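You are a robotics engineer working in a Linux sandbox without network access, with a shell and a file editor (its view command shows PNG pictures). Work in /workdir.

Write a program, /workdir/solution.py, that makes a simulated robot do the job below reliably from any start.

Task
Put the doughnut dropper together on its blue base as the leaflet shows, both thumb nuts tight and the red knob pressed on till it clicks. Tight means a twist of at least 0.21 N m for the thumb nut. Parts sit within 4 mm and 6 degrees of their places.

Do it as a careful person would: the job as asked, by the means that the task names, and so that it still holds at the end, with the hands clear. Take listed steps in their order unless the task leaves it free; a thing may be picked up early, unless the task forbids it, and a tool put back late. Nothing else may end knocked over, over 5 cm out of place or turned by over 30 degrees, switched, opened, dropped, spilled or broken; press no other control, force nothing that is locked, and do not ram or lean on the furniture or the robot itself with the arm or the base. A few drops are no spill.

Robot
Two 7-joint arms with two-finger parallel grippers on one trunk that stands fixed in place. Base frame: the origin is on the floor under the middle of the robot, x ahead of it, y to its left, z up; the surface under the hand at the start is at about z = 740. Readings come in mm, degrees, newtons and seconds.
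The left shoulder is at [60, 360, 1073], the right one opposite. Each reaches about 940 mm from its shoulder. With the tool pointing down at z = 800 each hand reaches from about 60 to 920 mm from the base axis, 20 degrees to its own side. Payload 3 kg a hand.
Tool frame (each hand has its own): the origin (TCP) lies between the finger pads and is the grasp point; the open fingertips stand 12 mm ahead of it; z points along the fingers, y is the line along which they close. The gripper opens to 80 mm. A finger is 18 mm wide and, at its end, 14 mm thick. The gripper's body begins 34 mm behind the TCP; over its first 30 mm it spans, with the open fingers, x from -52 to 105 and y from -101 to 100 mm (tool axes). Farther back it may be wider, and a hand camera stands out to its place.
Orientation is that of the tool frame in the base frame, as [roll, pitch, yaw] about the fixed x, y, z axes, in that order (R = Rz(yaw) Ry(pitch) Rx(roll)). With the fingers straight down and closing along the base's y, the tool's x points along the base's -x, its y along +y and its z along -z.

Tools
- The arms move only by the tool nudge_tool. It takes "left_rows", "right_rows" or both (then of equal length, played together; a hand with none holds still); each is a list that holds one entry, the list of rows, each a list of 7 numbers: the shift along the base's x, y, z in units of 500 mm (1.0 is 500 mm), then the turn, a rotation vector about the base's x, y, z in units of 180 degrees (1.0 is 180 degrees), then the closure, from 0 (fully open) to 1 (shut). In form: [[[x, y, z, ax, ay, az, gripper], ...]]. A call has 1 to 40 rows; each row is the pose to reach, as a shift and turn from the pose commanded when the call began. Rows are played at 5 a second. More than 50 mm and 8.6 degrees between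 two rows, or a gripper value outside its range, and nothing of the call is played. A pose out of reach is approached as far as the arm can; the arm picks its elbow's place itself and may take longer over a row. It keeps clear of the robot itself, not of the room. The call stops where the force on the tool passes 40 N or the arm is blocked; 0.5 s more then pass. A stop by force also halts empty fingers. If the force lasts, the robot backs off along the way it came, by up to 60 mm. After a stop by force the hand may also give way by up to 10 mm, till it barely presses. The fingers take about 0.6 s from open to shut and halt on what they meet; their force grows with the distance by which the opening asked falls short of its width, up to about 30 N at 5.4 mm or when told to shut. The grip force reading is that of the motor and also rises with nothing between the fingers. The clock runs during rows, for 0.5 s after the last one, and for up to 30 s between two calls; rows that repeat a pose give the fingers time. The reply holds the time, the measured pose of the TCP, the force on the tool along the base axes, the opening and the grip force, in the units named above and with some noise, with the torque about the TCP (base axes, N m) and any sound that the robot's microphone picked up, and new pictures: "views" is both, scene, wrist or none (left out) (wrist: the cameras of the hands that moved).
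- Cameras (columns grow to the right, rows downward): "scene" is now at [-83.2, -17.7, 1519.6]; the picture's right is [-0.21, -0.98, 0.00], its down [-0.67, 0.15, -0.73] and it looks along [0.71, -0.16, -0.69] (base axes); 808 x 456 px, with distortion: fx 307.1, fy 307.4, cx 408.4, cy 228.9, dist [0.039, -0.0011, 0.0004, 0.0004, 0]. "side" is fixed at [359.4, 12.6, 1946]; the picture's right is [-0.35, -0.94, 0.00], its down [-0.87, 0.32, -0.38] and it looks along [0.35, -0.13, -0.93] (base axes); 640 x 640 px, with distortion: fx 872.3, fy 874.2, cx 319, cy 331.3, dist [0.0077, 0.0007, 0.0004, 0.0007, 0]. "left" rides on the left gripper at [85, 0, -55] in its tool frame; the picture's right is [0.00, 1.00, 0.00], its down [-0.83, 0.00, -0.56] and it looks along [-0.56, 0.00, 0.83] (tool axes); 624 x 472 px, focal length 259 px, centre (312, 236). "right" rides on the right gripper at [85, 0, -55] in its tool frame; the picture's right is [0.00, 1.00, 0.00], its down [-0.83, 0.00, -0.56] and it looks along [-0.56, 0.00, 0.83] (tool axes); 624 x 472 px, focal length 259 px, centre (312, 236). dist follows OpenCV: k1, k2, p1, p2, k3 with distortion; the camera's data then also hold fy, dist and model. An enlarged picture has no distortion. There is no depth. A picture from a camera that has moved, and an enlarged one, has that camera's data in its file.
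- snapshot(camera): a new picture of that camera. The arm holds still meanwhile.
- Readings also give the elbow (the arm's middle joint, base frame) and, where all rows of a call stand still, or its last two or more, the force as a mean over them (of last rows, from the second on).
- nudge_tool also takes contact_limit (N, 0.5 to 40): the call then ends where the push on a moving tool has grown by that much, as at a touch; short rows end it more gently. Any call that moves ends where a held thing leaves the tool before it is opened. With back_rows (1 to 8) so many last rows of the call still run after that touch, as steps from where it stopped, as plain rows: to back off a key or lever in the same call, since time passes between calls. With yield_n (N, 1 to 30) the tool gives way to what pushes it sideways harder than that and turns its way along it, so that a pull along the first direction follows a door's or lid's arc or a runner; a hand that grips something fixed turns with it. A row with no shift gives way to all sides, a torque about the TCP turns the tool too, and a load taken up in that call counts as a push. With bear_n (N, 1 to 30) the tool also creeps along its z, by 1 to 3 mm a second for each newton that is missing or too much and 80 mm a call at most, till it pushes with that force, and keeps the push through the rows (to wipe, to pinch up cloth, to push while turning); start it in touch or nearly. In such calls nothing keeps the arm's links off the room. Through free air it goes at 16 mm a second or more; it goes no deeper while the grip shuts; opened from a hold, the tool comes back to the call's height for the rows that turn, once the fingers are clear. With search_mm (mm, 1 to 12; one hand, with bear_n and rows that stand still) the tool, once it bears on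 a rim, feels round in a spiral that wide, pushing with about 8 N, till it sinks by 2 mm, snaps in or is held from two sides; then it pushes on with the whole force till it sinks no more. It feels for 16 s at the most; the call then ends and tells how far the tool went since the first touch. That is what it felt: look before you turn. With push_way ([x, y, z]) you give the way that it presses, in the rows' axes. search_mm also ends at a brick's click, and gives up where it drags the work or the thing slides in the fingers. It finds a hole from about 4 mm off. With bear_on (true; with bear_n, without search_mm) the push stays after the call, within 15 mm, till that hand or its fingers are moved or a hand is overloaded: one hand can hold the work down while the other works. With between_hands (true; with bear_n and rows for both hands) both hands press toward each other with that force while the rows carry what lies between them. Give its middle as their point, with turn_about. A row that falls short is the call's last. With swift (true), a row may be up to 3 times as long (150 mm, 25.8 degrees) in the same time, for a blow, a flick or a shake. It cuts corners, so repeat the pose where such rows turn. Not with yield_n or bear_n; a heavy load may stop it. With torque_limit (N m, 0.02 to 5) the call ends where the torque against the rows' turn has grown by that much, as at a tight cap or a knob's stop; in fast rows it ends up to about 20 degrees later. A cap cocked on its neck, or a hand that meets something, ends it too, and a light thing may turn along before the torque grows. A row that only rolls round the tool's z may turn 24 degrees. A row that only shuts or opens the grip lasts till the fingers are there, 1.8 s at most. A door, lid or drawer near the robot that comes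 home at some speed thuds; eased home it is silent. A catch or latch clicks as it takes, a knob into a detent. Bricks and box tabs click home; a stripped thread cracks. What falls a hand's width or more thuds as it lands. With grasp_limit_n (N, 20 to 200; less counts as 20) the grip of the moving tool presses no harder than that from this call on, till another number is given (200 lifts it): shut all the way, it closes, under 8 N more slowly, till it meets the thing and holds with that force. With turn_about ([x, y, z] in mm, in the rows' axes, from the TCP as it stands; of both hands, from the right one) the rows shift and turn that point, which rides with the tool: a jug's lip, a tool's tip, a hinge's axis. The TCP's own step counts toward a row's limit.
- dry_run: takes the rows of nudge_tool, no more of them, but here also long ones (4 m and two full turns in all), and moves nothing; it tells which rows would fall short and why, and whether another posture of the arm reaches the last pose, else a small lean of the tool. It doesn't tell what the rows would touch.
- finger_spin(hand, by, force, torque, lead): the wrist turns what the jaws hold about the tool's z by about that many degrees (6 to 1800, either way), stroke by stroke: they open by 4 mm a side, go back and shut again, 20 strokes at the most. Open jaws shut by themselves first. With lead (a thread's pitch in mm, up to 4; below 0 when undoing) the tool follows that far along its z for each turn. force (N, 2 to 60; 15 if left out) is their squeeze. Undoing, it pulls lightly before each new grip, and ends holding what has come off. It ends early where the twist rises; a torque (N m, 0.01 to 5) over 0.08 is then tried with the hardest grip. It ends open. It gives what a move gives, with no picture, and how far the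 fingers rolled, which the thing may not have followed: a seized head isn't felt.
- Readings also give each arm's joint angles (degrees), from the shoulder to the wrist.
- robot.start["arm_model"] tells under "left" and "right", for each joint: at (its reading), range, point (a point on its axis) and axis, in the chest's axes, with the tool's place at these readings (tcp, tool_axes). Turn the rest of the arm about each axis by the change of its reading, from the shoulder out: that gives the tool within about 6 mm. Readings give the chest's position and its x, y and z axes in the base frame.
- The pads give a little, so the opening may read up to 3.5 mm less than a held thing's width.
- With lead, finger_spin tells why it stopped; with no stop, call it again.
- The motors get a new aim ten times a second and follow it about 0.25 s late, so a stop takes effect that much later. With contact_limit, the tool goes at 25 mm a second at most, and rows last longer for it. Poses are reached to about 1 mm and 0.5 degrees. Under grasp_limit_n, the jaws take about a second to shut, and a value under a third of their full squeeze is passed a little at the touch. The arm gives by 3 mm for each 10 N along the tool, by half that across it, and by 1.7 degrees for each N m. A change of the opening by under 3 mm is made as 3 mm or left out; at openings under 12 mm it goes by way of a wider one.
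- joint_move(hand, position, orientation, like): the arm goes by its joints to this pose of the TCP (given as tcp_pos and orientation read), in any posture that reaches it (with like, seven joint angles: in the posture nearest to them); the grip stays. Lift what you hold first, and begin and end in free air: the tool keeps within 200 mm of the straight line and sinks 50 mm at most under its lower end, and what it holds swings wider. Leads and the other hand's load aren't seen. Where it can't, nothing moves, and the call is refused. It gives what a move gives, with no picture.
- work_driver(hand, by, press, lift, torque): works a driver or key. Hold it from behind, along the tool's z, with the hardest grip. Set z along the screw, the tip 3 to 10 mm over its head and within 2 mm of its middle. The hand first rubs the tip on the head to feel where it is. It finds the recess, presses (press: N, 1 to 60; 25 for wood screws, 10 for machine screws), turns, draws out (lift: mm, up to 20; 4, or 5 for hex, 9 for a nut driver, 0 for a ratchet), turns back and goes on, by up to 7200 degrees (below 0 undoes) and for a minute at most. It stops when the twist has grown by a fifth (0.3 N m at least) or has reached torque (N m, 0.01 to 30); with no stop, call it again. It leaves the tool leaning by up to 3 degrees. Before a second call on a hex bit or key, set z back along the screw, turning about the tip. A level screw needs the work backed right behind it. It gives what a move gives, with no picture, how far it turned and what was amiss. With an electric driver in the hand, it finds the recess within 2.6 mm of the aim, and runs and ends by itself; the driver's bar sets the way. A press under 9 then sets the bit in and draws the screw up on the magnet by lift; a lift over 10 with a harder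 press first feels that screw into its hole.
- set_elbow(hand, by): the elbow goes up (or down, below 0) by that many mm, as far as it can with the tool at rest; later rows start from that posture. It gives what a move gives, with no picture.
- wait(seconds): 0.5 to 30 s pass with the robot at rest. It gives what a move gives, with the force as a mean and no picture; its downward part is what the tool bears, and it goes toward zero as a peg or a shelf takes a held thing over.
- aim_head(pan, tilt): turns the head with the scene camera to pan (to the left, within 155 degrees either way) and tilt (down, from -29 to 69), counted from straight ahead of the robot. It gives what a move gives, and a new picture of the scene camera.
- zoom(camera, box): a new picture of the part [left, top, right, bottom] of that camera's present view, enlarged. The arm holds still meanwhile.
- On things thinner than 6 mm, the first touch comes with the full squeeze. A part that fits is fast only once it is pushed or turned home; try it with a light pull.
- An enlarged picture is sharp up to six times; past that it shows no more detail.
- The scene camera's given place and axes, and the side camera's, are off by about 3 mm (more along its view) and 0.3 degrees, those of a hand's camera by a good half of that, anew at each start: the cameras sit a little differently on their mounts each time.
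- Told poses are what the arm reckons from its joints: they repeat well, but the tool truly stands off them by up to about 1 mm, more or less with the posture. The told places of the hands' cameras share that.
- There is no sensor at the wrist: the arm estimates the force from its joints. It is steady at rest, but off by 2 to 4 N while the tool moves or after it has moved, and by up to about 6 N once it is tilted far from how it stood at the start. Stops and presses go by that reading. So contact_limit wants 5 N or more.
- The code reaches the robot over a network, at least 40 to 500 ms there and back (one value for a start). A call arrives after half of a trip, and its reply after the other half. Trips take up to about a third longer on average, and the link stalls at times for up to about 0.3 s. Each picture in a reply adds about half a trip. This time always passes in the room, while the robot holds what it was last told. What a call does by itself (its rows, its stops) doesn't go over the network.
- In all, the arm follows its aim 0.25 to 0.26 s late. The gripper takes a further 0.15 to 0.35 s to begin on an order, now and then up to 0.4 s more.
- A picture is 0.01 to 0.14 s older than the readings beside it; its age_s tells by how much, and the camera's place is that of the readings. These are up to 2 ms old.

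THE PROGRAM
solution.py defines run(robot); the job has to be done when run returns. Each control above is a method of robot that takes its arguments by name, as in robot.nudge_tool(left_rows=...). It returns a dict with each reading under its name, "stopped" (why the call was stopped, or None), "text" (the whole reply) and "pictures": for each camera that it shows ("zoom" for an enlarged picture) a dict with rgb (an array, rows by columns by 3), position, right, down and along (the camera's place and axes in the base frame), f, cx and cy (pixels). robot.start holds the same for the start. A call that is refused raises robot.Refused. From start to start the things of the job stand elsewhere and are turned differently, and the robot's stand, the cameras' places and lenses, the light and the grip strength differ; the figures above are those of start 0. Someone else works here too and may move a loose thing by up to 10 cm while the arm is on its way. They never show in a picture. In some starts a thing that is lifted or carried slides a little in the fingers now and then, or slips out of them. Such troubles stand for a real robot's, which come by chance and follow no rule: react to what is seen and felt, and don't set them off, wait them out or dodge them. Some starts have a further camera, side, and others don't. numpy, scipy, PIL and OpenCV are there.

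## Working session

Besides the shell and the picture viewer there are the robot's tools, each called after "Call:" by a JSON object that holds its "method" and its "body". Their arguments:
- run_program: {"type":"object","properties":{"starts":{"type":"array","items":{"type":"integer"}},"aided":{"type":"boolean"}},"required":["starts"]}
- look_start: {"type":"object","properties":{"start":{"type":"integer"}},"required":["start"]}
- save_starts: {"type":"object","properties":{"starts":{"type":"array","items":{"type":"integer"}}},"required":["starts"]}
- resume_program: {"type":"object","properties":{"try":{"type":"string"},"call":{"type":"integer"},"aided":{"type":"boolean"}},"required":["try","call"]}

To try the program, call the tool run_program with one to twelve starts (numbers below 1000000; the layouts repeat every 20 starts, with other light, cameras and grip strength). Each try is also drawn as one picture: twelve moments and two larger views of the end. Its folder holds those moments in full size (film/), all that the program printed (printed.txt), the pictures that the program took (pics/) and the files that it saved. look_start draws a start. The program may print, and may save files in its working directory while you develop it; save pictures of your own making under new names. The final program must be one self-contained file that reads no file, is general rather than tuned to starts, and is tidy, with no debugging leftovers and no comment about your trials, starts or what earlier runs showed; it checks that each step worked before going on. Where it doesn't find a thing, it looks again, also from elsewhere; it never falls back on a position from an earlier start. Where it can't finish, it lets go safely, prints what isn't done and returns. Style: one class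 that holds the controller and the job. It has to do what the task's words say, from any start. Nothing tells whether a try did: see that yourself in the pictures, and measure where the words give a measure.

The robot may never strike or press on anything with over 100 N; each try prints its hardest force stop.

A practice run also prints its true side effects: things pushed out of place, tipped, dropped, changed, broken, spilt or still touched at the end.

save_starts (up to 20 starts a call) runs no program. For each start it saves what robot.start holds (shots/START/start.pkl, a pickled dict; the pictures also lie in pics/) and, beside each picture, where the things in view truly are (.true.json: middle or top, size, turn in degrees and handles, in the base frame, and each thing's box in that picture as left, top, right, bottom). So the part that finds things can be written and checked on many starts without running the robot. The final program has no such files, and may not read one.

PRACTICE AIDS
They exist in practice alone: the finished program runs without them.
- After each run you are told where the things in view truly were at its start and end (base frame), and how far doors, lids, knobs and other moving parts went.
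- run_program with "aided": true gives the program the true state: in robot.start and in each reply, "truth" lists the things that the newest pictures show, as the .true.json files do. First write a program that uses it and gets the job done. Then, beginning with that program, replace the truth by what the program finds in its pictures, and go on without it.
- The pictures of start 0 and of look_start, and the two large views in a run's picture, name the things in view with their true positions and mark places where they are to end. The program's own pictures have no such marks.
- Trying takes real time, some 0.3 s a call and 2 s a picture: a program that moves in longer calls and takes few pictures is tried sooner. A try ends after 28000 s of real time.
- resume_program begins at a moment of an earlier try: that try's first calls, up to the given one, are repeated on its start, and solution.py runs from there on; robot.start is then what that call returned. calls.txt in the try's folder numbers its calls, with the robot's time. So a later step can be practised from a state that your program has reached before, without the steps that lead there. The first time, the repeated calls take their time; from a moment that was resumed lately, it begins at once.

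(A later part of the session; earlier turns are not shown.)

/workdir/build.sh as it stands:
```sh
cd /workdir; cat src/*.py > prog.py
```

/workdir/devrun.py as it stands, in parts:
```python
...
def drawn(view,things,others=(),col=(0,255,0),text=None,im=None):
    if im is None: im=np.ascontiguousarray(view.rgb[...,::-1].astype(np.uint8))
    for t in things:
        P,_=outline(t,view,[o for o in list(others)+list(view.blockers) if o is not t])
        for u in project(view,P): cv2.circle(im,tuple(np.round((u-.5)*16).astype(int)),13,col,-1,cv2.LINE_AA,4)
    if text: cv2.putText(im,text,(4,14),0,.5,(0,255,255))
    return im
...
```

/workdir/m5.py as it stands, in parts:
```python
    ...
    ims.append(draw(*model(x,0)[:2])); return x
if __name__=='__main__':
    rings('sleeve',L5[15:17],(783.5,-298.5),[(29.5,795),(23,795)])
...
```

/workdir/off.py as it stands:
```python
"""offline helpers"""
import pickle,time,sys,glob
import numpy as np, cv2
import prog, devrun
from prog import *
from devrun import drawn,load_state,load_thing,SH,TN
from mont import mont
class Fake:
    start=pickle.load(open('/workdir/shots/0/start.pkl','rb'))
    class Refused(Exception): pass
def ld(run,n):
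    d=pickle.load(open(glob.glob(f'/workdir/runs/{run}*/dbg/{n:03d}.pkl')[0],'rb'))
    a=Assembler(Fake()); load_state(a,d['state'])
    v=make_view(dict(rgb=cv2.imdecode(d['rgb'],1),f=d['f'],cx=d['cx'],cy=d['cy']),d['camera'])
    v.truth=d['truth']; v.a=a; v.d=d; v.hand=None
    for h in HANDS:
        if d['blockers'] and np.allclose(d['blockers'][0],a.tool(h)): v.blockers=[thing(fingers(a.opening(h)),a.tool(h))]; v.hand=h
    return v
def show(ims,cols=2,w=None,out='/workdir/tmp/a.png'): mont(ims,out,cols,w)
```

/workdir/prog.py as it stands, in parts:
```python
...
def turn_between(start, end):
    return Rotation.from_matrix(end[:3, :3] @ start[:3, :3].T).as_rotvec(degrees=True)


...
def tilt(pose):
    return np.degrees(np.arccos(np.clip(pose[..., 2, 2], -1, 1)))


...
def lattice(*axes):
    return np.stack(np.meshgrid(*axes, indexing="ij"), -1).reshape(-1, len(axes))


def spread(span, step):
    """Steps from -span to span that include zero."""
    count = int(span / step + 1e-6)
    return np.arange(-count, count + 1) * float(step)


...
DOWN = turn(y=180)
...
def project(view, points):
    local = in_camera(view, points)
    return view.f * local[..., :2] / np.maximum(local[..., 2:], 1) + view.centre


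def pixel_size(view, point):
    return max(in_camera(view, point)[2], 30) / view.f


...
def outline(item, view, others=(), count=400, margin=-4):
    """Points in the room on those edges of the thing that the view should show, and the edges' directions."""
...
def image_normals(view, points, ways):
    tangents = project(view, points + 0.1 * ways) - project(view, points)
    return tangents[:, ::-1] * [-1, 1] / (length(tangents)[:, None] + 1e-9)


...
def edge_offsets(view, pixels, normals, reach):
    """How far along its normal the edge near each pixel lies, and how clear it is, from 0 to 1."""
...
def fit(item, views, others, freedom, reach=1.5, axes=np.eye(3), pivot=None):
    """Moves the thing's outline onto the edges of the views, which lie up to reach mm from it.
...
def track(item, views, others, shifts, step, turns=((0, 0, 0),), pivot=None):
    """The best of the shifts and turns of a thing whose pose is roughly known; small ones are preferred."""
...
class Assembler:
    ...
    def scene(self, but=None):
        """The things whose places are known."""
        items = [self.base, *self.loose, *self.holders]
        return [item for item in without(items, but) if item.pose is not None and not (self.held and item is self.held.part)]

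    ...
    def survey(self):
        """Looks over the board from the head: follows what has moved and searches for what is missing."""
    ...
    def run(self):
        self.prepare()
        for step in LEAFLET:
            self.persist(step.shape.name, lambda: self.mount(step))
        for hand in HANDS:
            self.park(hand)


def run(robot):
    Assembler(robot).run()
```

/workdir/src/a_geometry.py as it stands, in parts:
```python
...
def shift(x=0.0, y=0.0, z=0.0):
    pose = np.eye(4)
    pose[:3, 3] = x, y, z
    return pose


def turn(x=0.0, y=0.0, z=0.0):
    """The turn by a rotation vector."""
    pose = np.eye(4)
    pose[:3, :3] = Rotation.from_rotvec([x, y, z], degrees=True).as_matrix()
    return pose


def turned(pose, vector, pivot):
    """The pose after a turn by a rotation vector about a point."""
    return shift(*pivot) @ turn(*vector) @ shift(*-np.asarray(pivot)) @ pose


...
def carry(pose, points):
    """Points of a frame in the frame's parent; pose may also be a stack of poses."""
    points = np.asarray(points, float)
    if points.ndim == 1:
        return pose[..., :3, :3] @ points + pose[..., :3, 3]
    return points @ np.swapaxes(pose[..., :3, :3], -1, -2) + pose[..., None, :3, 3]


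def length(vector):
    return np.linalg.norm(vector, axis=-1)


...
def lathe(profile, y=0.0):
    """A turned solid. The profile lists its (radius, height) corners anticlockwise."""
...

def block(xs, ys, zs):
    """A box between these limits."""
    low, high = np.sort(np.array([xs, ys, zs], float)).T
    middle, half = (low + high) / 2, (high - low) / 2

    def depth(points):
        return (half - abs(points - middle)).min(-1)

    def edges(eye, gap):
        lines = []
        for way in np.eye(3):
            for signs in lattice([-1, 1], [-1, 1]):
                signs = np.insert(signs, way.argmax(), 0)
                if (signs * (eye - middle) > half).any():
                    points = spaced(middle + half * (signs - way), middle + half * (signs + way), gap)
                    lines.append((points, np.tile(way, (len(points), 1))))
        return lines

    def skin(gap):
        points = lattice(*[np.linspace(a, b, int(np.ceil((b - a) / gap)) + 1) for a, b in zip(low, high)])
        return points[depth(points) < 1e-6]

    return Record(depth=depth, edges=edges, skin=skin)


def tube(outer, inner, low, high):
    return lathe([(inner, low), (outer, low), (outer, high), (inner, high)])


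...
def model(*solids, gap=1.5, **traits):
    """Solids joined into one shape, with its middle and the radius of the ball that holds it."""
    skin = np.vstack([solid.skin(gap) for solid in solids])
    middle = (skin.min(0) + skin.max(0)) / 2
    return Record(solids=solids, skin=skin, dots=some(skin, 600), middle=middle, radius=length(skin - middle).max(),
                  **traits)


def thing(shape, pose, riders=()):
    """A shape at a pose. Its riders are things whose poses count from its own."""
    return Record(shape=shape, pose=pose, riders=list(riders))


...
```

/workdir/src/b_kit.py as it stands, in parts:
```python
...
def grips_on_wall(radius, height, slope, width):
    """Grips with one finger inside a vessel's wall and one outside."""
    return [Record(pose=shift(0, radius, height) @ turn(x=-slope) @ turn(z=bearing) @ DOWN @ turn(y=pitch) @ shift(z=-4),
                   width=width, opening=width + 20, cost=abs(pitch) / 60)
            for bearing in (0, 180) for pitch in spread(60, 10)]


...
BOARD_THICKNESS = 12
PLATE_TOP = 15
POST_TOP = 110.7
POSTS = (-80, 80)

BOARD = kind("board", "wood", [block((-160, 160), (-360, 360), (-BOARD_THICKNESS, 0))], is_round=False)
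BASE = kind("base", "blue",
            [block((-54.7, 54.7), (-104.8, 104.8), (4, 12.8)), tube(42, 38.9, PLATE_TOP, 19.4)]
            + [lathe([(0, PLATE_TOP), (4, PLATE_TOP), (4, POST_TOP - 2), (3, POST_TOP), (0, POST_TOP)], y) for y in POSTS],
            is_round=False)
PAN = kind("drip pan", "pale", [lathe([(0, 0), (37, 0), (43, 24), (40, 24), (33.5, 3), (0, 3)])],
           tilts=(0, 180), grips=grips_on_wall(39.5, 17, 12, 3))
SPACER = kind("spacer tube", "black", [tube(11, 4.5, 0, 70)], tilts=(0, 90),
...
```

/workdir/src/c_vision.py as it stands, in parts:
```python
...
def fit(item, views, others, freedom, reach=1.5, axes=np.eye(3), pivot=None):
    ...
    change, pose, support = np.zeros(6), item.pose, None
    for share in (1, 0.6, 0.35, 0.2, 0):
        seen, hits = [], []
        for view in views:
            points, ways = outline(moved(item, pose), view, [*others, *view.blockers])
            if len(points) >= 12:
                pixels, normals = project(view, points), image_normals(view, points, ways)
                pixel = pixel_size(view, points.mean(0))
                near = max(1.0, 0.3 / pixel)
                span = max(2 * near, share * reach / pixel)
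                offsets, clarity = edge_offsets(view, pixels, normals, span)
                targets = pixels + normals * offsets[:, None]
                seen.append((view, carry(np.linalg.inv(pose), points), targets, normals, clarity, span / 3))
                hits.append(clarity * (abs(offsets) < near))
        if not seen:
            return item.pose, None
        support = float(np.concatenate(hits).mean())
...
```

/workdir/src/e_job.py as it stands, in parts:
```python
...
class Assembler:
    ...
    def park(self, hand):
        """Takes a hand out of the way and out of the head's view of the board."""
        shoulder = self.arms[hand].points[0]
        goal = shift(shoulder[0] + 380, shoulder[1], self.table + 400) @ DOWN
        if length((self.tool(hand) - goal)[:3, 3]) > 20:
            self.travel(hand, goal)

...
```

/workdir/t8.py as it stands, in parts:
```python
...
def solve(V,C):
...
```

View /workdir/tmp/a.png

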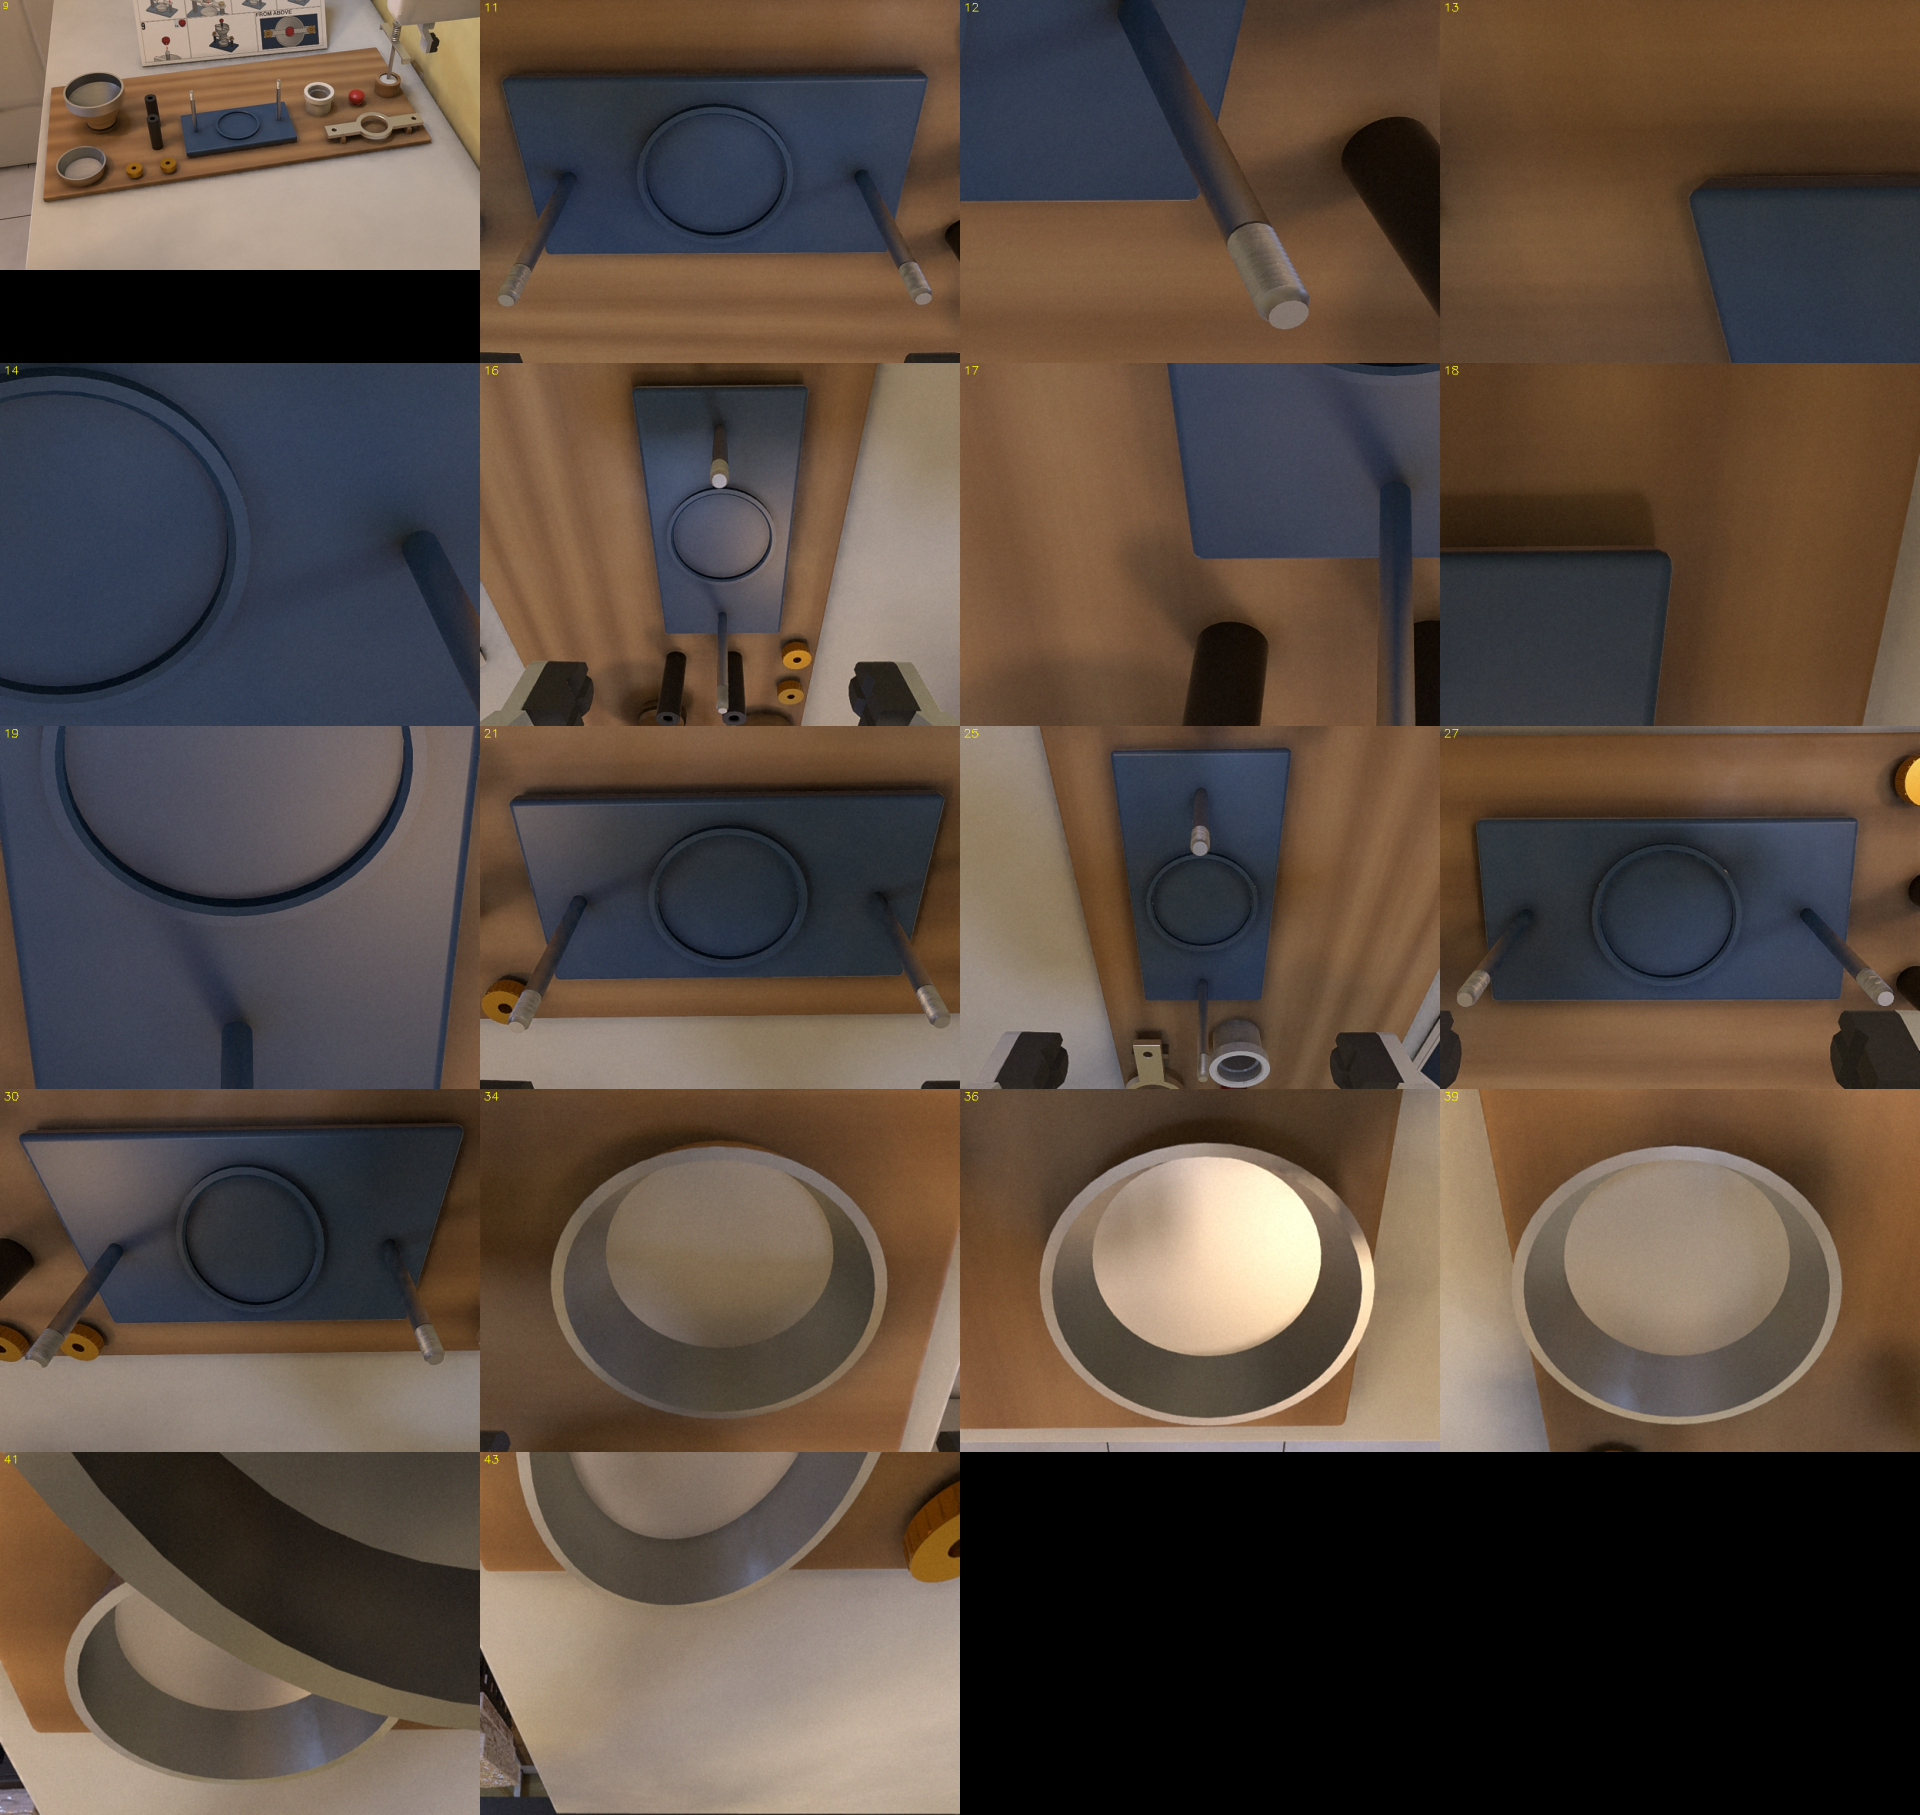

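```bash
cd /workdir && python3 - <<'E'
p='src/a_geometry.py'; s=open(p).read()
s=s.replace('''def block(xs, ys, zs):
    """A box between these limits."""''','''def block(xs, ys, zs, rounded=False):
    """A box between these limits. Rounded edges show only against the background."""''')
s=s.replace('''                if (signs * (eye - middle) > half).any():''','''                if 0 < (signs * (eye - middle) > half).sum() < 3 - rounded:''')
open(p,'w').write(s)
p='src/e_job.py'; s=open(p).read()
s=s.replace("self.table + 400) @ DOWN","self.table + 400) @ turn(z=-90 * np.sign(shoulder[1])) @ DOWN")
open(p,'w').write(s)
E
bash build.sh
cat > dims2.py <<'E'
from off import *
from scipy.spatial import cKDTree
np.set_printoptions(precision=2)
def gn(make,q0,sq,groups,reaches=(2,1.5,1,.7),sg=(3,3,.3,.1,.1,2),sv=(.6,.6,.5,.15,.15,.15)):
    """groups: list of (pose, [views]); returns q, poses"""
    q=np.array(q0,float); nq=len(q); G=len(groups); VV=[(g,v) for g,(p,vs) in enumerate(groups) for v in vs]
    x=np.r_[q,np.zeros(6*G+6*len(VV))]; x0=x.copy(); sig=np.r_[sq,list(sg)*G,list(sv)*len(VV)]
    def pose(x,i):
        g,v=VV[i]; a=x[nq+6*g:][:6]; b=x[nq+6*G+6*i:][:6]; p=groups[g][0]
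        p=shift(*a[:3])@turned(p,a[3:],p[:3,3]); return shift(*b[:3])@turned(p,b[3:],v.camera[:3,3])
    for reach in reaches:
        shapes=[make(x[:nq])]+[make(x[:nq]+.2*e) for e in np.eye(nq)]
        H=np.diag(1/sig**2); b=-H@(x-x0); res=[]
        for i,(g,v) in enumerate(VV):
            P,T=outline(thing(shapes[0],pose(x,i)),v,v.blockers+getattr(v,'others',[]),700)
            if len(P)<10: res.append(np.nan); continue
            u=project(v,P); n=image_normals(v,P,T); px=pixel_size(v,P.mean(0)); o,c=edge_offsets(v,u,n,max(2,reach/px))
            J=np.zeros((len(P),len(x)))
            for k in range(nq):
                P2,T2=outline(thing(shapes[k+1],pose(x,i)),v,[],5000); d,j=cKDTree(np.c_[P2,3*abs(T2)]).query(np.c_[P,3*abs(T)])
                D=P2[j]-P; D-=T*(D*T).sum(1)[:,None]
                J[:,k]=((project(v,P+D)-u)*n).sum(1)/.2*(length(D)<.45)
            own=carry(np.linalg.inv(pose(x,i)),P)
            for k in list(range(nq+6*g,nq+6*g+6))+list(range(nq+6*G+6*i,nq+6*G+6*i+6)):
                y=x.copy(); y[k]+=.01; J[:,k]=((project(v,carry(pose(y,i),own))-u)*n).sum(1)/.01
            w=c/((max(2,reach/px)/3)**2+o**2)/3; H+=J.T@(J*w[:,None]); b+=J.T@(w*o); res.append(np.mean(c*(abs(o)*px<.3)))
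        x=x+np.linalg.solve(H,b); print(x[:nq],np.array(res))
    print('sd',np.sqrt(np.diag(np.linalg.inv(H)))[:nq]); print('groups',x[nq:nq+6*G].reshape(-1,6)); print('views',x[nq+6*G:].reshape(-1,6).T)
    return x[:nq],[drawn(v,[thing(make(x[:nq]),pose(x,i))],getattr(v,'others',[])) for i,(g,v) in enumerate(VV)]
if __name__=='__main__':
    def base(q):
        hx,hy,z0,z1,ro,ri,zr,zt,rt,zc,half=q
        return model(block((-hx,hx),(-hy,hy),(z0,z1),True),tube(ro,ri,15,zr),*[lathe([(0,15),(4,15),(4,zt-zc),(rt,zt),(0,zt)],y) for y in(-half,half)],gap=5)
    G=[];GP=[]
    for r in('016_start1','016_start3'):
        ns=sorted(int(f[-7:-4]) for f in glob.glob(f'runs/{r}/dbg/*.pkl'))[5:]; V=[ld(r,n) for n in ns]
        a=V[0].a; p=fit(a.base,V[:1],[],[5,5,.1,0,0,3],3)[0]; G.append((p,V[:12])); p=fit(a.loose[0],V[12:13],[],[5,5,.1,0,0,0],3)[0]; GP.append((p,V[12:15]))
    q,ims=gn(base,[54.7,104.8,4,12.8,42,38.9,19.4,110.7,3,2,80],[1]*11,G)
    def pan(q):
        rb,ro,h,ri,rf,zf=q
        return model(lathe([(0,0),(rb,0),(ro,h),(ri,h),(rf,zf),(0,zf)]),gap=5)
    q,ims2=gn(pan,[37,43,24,40,33.5,3],[1]*6,GP,sg=(3,3,.3,.1,.1,.01))
    show([ims[k] for k in(0,1,3,4)]+ims2[:2],3)
E
timeout 500 python3 dims2.py
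```

```text
[ 54.42 104.72   2.41  13.4   41.99  38.8   19.09 110.74   3.07   2.27  80.16] [0.42 0.62 0.79 0.6  0.25 0.02 0.53 0.31 0.18 0.26 0.21 0.2  0.71 0.97 0.79 0.76 0.31 0.27 0.14 0.23 0.17 0.34 0.45 0.37]
[ 54.38 104.77   1.94  13.43  42.04  38.84  19.14 110.83   3.07   2.37  80.23] [0.56 0.97 0.79 0.61 0.25 0.2  0.46 0.38 0.21 0.35 0.52 0.26 0.67 0.98 0.79 0.76 0.66 0.89 0.93 0.74 0.5  0.55 0.66 0.63]
[ 54.39 104.83   1.76  13.4   42.1   38.93  19.38 110.97   3.02   2.45  80.29] [0.67 0.98 0.89 0.64 0.33 0.63 0.82 0.48 0.27 0.38 0.73 0.27 0.7  0.98 0.93 0.8  0.78 0.9  0.97 0.76 0.71 0.6  0.76 0.74]
[ 54.43 104.88   1.7   13.31  42.14  38.99  19.5  111.     3.01   2.42  80.32] [0.77 0.98 0.93 0.69 0.36 0.65 0.83 0.51 0.37 0.39 0.82 0.31 0.74 0.98 0.95 0.79 0.79 0.9  0.99 0.73 0.81 0.63 0.83 0.83]
sd [0.05 0.09 0.14 0.08 0.04 0.03 0.06 0.11 0.03 0.18 0.06]
groups [[-0.51 -0.26  0.1   0.27 -0.13  0.1 ]
 [-0.16 -0.19  0.05 -0.05 -0.03  0.02]]
views [[ 0.03  0.41  0.27 -0.03 -1.06 -0.4  -0.54  0.12  0.16  0.3   0.75 -0.01  0.34  0.37  0.18 -0.13  0.12 -0.28 -0.17 -0.04 -0.45 -0.06  0.5  -0.39]
 [-0.38 -0.16  0.23  0.05  1.02 -2.04  0.24  0.86 -0.47  0.39  0.01  0.24 -0.15 -0.09  0.28  0.14  0.03 -0.07  0.4  -0.43  0.11 -0.56 -0.01  0.33]
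 [ 0.02  0.07  0.07  0.25 -0.94  1.03  0.12 -1.41  0.05  0.48  0.56 -0.02 -0.49 -0.39  0.03  0.04  0.5   0.37  0.07  0.14 -0.41  0.21 -0.09  0.15]
 [ 0.14  0.1   0.01  0.06 -0.05  0.12  0.06 -0.06  0.04 -0.11  0.12 -0.15  0.07  0.06  0.05  0.04 -0.04 -0.05  0.08  0.1  -0.12  0.   -0.04 -0.11]
 [-0.15 -0.06 -0.1  -0.12 -0.24 -0.07  0.14 -0.1   0.2  -0.01 -0.07  0.12 -0.03  0.01 -0.06 -0.08  0.06 -0.01  0.04  0.05  0.08 -0.03  0.03 -0.05]
 [ 0.04  0.02  0.13 -0.03  0.05  0.18 -0.01  0.15  0.05 -0.04 -0.13 -0.1  -0.   -0.03  0.08 -0.1   0.08  0.   -0.01  0.01  0.04 -0.01 -0.08  0.05]]
[36.17 43.16 23.73 40.01 33.16  2.53] [0.67 0.73 0.77 0.77 0.64 0.71]
[35.87 43.21 23.65 40.06 33.13  2.54] [0.92 0.96 0.96 0.94 0.95 0.97]
[35.86 43.25 23.58 40.09 33.14  2.5 ] [0.95 0.98 0.98 0.97 0.98 0.98]
[35.91 43.28 23.57 40.13 33.16  2.47] [0.96 0.98 0.98 0.98 0.98 0.99]
sd [0.06 0.04 0.13 0.04 0.04 0.13]
groups [[ 0.25 -0.01 -0.03  0.01  0.06  0.  ]
 [-0.01 -0.03 -0.06 -0.01  0.01  0.  ]]
views [[ 0.28 -0.09 -0.18  0.23 -0.12 -0.11]
 [-0.04  0.3  -0.26  0.01  0.26 -0.27]
 [-0.07 -0.08  0.06  0.02 -0.11 -0.08]
 [ 0.03  0.01 -0.03  0.01  0.07 -0.1 ]
 [ 0.05  0.08  0.02 -0.06  0.08  0.01]
 [-0.    0.01 -0.02  0.    0.01 -0.01]]
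```

View /workdir/tmp/a.png

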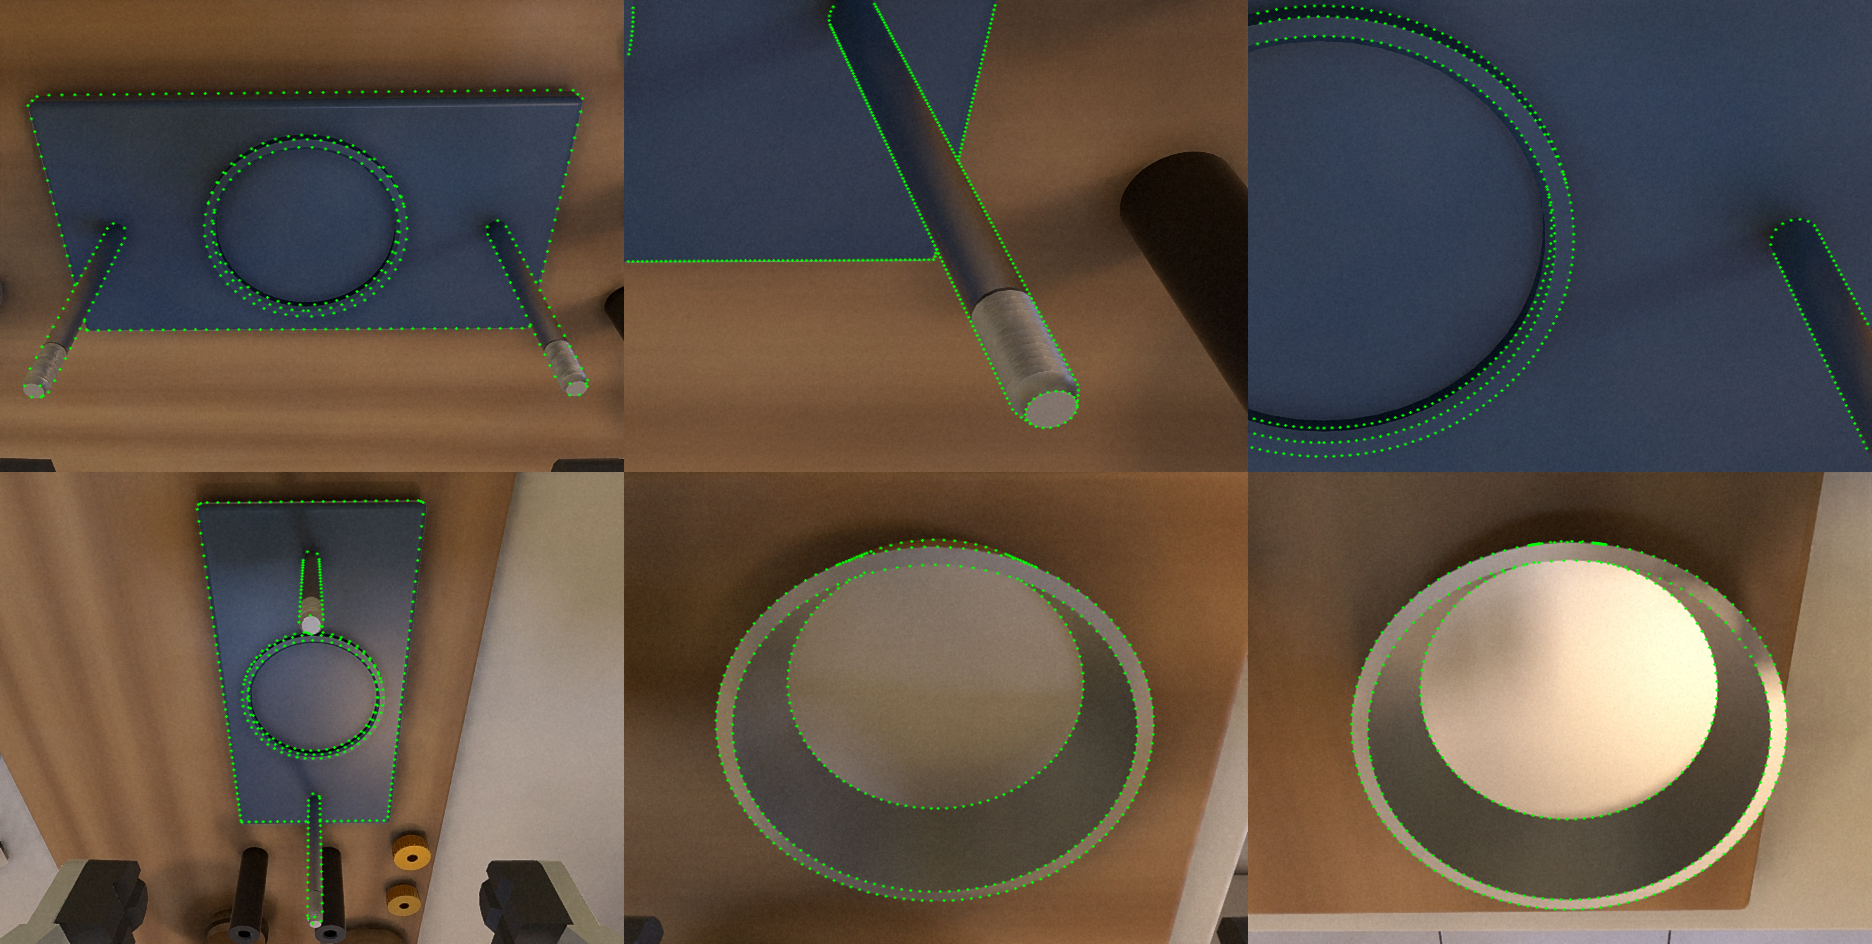

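```bash
cd /workdir && cat > t10.py <<'E'
from dims2 import *
def base(q):
    hx,hy,z0,z1,ro,ri,zr,zt,rt,zc,half,zp=q
    return model(block((-hx,hx),(-hy,hy),(z0,z1),True),tube(ro,ri,zp,zr),*[lathe([(0,zp),(4,zp),(4,zt-zc),(rt,zt),(0,zt)],y) for y in(-half,half)],gap=5)
q0=[54.3,104.6,1.7,13.3,42,38.9,19.5,111,3,2.4,80,15]; sh=base(q0)
G=[]
for r in('016_start1','016_start3'):
    ns=sorted(int(f[-7:-4]) for f in glob.glob(f'runs/{r}/dbg/*.pkl'))[5:]; V=[ld(r,n) for n in ns]
    for k in(0,4,8,9,10,11):
        v=V[k]; it=thing(sh,v.a.base.pose)
        g=track(it,[v],[],lattice(spread(4,1),spread(4,1),spread(3,1)),1,[(0,0,x) for x in spread(1,.5)])
        p,s=fit(g,[v],[],[3,3,3,.15,.15,1],1.5); print(r,k,g.pose[:3,3],p[:3,3],turn_between(np.eye(4),p),round(s,2)); G.append((p,[v]+(V[k+1:k+4] if k in(0,4) else [])))
q,ims=gn(base,q0,[1]*7+[.001,1,1,.001,1],G,reaches=(1,1,.7,.7),sg=(2,2,2,.15,.15,1),sv=[.01]*6)
E
timeout 500 python3 t10.py | head -32
```

```text
016_start1 0 [ 763. -127.  754.] [ 763.03 -127.45  753.65] [ 0.12 -0.09  0.5 ] 0.75
016_start1 4 [ 762. -127.  753.] [ 762.15 -127.74  754.68] [ 0.08 -0.01  0.75] 0.94
016_start1 8 [ 763. -128.  754.] [ 762.83 -128.26  753.98] [0.06 0.04 0.85] 0.82
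016_start1 9 [ 763. -130.  751.] [ 763.34 -129.33  752.38] [ 0.05 -0.08  0.69] 0.84
016_start1 10 [ 764. -127.  753.] [ 763.83 -127.29  753.82] [ 0.13 -0.08  0.37] 0.83
016_start1 11 [ 763. -128.  754.] [ 762.87 -127.72  753.8 ] [ 0.13 -0.01  0.8 ] 0.88
016_start3 0 [ 773. -133.  752.] [ 772.71 -132.71  752.32] [ 0.02 -0.07  1.04] 0.81
016_start3 4 [ 773. -133.  751.] [ 772.37 -133.31  753.12] [-0.02  0.02  1.08] 0.91
016_start3 8 [ 772. -133.  752.] [ 772.29 -133.29  752.53] [-0.08  0.05  0.92] 0.85
016_start3 9 [ 773. -133.  752.] [ 772.69 -133.07  752.79] [-0.02 -0.03  0.99] 0.81
016_start3 10 [ 773. -133.  752.] [ 772.81 -133.2   752.62] [-0.03 -0.03  0.95] 0.87
016_start3 11 [ 773. -133.  753.] [ 772.68 -133.03  752.65] [-0.08 -0.03  1.02] 0.9
[ 54.35 104.54   2.6   13.42  41.99  38.9   19.84 111.     2.99   2.51  80.    15.34] [0.7  0.92 0.7  0.77 0.83 0.9  0.82 0.7  0.77 0.56 0.78 0.82 0.74 0.97 0.64 0.77 0.8  0.85 0.82 0.71 0.78 0.63 0.83 0.85]
[ 54.37 104.53   2.91  13.39  41.99  38.9   19.89 111.     2.99   2.58  80.    15.43] [0.75 0.95 0.79 0.78 0.86 0.91 0.83 0.71 0.81 0.64 0.83 0.84 0.79 0.97 0.77 0.78 0.8  0.94 0.82 0.71 0.83 0.65 0.84 0.85]
[ 54.42 104.58   3.12  13.28  41.99  38.9   19.88 111.     2.99   2.57  80.    15.42] [0.77 0.98 0.87 0.78 0.87 0.91 0.83 0.71 0.82 0.66 0.85 0.84 0.8  0.98 0.83 0.79 0.8  0.94 0.83 0.72 0.84 0.67 0.83 0.85]
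[ 54.44 104.6    3.25  13.23  41.99  38.9   19.87 111.     2.98   2.58  80.    15.42] [0.79 0.98 0.87 0.78 0.87 0.9  0.84 0.71 0.83 0.67 0.84 0.83 0.81 0.98 0.84 0.8  0.79 0.93 0.84 0.72 0.84 0.66 0.83 0.84]
sd [0.03 0.05 0.15 0.11 0.02 0.02 0.08 0.   0.03 0.15 0.   0.09]
groups [[ 0.02  0.09 -0.52  0.28 -0.18  0.08]
 [ 0.06  0.02 -0.34  0.31 -0.04 -0.02]
 [ 0.15  0.   -0.06  0.09 -0.01 -0.07]
 [ 0.05  0.13 -0.08  0.09 -0.09 -0.03]
 [-0.04 -0.   -0.18  0.24 -0.08  0.13]
 [ 0.11  0.01 -0.11  0.11 -0.07 -0.05]
 [ 0.01  0.08 -0.2   0.05 -0.04  0.02]
 [ 0.02  0.02 -0.35 -0.    0.01 -0.04]
 [ 0.11 -0.01 -0.1  -0.1   0.    0.13]
 [-0.02 -0.   -0.2  -0.07 -0.02 -0.01]
 [-0.09 -0.02 -0.03 -0.05  0.04 -0.02]
 [ 0.07 -0.03 -0.09 -0.08 -0.04  0.04]]
views [[ 0.   -0.   -0.01  0.   -0.    0.    0.   -0.    0.    0.   -0.    0.   -0.    0.    0.   -0.   -0.    0.   -0.    0.    0.   -0.   -0.    0.  ]
 [ 0.   -0.    0.   -0.    0.   -0.    0.   -0.    0.    0.   -0.    0.   -0.   -0.    0.    0.   -0.   -0.    0.    0.   -0.   -0.   -0.   -0.  ]
 [ 0.   -0.   -0.    0.   -0.    0.    0.   -0.   -0.   -0.   -0.   -0.   -0.   -0.    0.    0.    0.   -0.    0.   -0.   -0.   -0.   -0.   -0.  ]
```

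```bash
cd /workdir && python3 - <<'E'
p='src/b_kit.py'; s=open(p).read()
s=s.replace("PLATE_TOP = 15\nPOST_TOP = 110.7","PLATE_TOP = 15.4\nPOST_TOP = 111")
s=s.replace("[block((-54.7, 54.7), (-104.8, 104.8), (4, 12.8)), tube(42, 38.9, PLATE_TOP, 19.4)]","[block((-54.4, 54.4), (-104.6, 104.6), (3, 13.3), rounded=True), tube(42, 38.9, PLATE_TOP, 19.9)]")
s=s.replace("(4, POST_TOP - 2)","(4, POST_TOP - 2.5)")
s=s.replace("[(0, 0), (37, 0), (43, 24), (40, 24), (33.5, 3), (0, 3)]","[(0, 0), (35.8, 0), (43.1, 23.8), (40, 23.8), (33, 2.6), (0, 2.6)]")
s=s.replace("grips_on_wall(39.5, 17, 12, 3)","grips_on_wall(39.5, 17.5, 17, 3)")
s=s.replace("(-BOARD_THICKNESS, 0))]","(-BOARD_THICKNESS, 0), rounded=True)]")
open(p,'w').write(s)
p='src/c_vision.py'; s=open(p).read()
s=s.replace("near = max(1.0, 0.3 / pixel)","near = max(1.0, 0.4 / pixel)")
open(p,'w').write(s)
E
bash build.sh; cat > t11.py <<'E'
from off import *
import cProfile,pstats
v=ld('016_start1',9); a=v.a
for p in a.loose: p.pose=None
a.board.pose=a.base.pose=None
a.picture=lambda *x: v
a.park=lambda h: None
ofit=prog.fit
def lfit(item,*x,**k):
    p,s=ofit(item,*x,**k); print('  ',item.shape.name,p[:3,3],round(float(tilt(p))),s and round(s,2)); return p,s
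prog.fit=lfit
cProfile.run('a.survey()','tmp/prof'); pstats.Stats('tmp/prof').sort_stats('cumtime').print_stats(14)
show([drawn(v,a.scene()+[a.board])],1,1616)
E
python3 t11.py | cut -c1-150 | grep -v '^$'
```

```text
   base [ 775.7 -125.6  749. ] 0 0.74
   base [ 776.1 -125.6  749. ] 0 0.71
   base [ 775.8 -125.6  749. ] 0 0.73
   base [ 775.7 -125.1  749. ] 0 0.6
   board [ 836.2 -123.2  749.2] 0 0.79
   board [ 836.2 -123.2  749.2] 0 0.78
   board [ 836.3 -123.3  749.2] 0 0.81
   base [ 776.3 -125.7  749.1] 0 0.73
   bridge plate [ 719.5 -382.6  763.2] 0 0.95
   bridge plate [ 719.5 -382.7  763.2] 0 0.67
   bridge plate [ 719.5 -382.6  763.2] 0 0.96
   bridge plate [ 719.5 -382.7  763.2] 0 0.63
   bridge plate [ 719.5 -382.6  763.2] 0 0.67
   plunger [ 841.9 -453.7  749.2] 0 0.72
   plunger [ 841.7 -453.6  749.2] 0 0.7
   plunger [ 972.9 -356.   749.2] 0 0.51
   plunger [1041.8  -70.1  740. ] 0 0.49
   plunger [ 959.4 -352.6  749.2] 0 0.49
   batter hopper [850.9 132.2 749.3] 0 0.86
   batter hopper [1028.7 -275.2  740. ] 0 0.37
   batter hopper [649.3 160.7 740. ] 0 0.31
   batter hopper [635.5 277.3 740. ] 0 0.18
   batter hopper [1031.3 -172.2  740. ] 0 0.43
   drip pan [724.7 166.4 749.2] 0 0.96
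   drip pan [724.8 166.4 749.2] 0 0.96
   drip pan [1058.7 -305.   740. ] 0 0.41
   drip pan [ 734.3 -386.9  749.2] 0 0.32
   drip pan [ 711.6 -383.3  749.2] 0 0.42
   spacer tube [766.1  30.4 749.2] 0 0.87
   spacer tube [734.6 -30.5 764.5] 0 0.49
   spacer tube [1063.1 -349.1  740. ] 0 0.36
   spacer tube [1067.4 -239.6  740. ] 0 0.36
   spacer tube [721.5 -30.9 764.5] 0 0.39
   spacer tube [826.5  31.1 749.2] 0 0.98
   spacer tube [734.6 -30.5 764.5] 0 0.49
   spacer tube [1063.1 -349.1  740. ] 0 0.36
   spacer tube [1067.4 -239.6  740. ] 0 0.36
   spacer tube [721.5 -30.9 764.5] 0 0.39
   forming sleeve [ 814.3 -297.   749.2] 0 0.88
   forming sleeve [ 691.7 -373.7  749.2] 0 0.46
   forming sleeve [1059.5 -132.5  740. ] 0 0.53
   forming sleeve [690.8 154.2 749.2] 0 0.38
   forming sleeve [1087.5 -301.1  740. ] 0 0.4
   knob [ 814.2 -377.4  749.2] 0 0.8
   knob [1091.1 -307.9  740. ] 0 0.45
   knob [1117.2  -20.8  740. ] 0 0.28
   thumb nut [699.7  14.7 749.2] 0 0.88
   thumb nut [839.4 118.9 749.2] 0 0.68
   thumb nut [ 839.4 -465.5  749.2] 0 0.61
   thumb nut [676.9  -1.6 749.2] 0 0.34
   thumb nut [699.2  75.2 749.2] 0 0.93
   thumb nut [839.4 118.9 749.2] 0 0.68
   thumb nut [ 839.4 -465.5  749.2] 0 0.61
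   thumb nut [676.9  -1.6 749.2] 0 0.34
Fri Dec 25 05:29:01 2026    tmp/prof
         8290056 function calls (8289886 primitive calls) in 73.255 seconds
   Ordered by: cumulative time
   List reduced from 279 to 14 due to restriction <14>
   ncalls  tottime  percall  cumtime  percall filename:lineno(function)
        1    0.001    0.001   73.255   73.255 {built-in method builtins.exec}
        1    0.000    0.000   73.254   73.254 <string>:1(<module>)
        1    0.001    0.001   73.254   73.254 /workdir/prog.py:978(survey)
       12    0.335    0.028   71.363    5.947 /workdir/prog.py:534(search)
       10    0.010    0.001   62.390    6.239 /workdir/prog.py:922(seek)
     2206    1.559    0.001   54.190    0.025 /workdir/prog.py:438(match)
     5305   30.658    0.006   46.723    0.009 /workdir/prog.py:426(shifted_pixels)
   184489   20.590    0.000   20.590    0.000 {method 'reduce' of 'numpy.ufunc' objects}
     3099    0.219    0.000   16.362    0.005 /workdir/prog.py:432(colour_share)
    12767    0.038    0.000   16.075    0.001 {method 'all' of 'numpy.ndarray' objects}
     2476    0.370    0.000   14.621    0.006 /workdir/prog.py:370(outline)
        1    0.000    0.000   10.532   10.532 /workdir/prog.py:942(find_base)
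     6115    0.455    0.000    6.399    0.001 /workdir/prog.py:341(sample)
```

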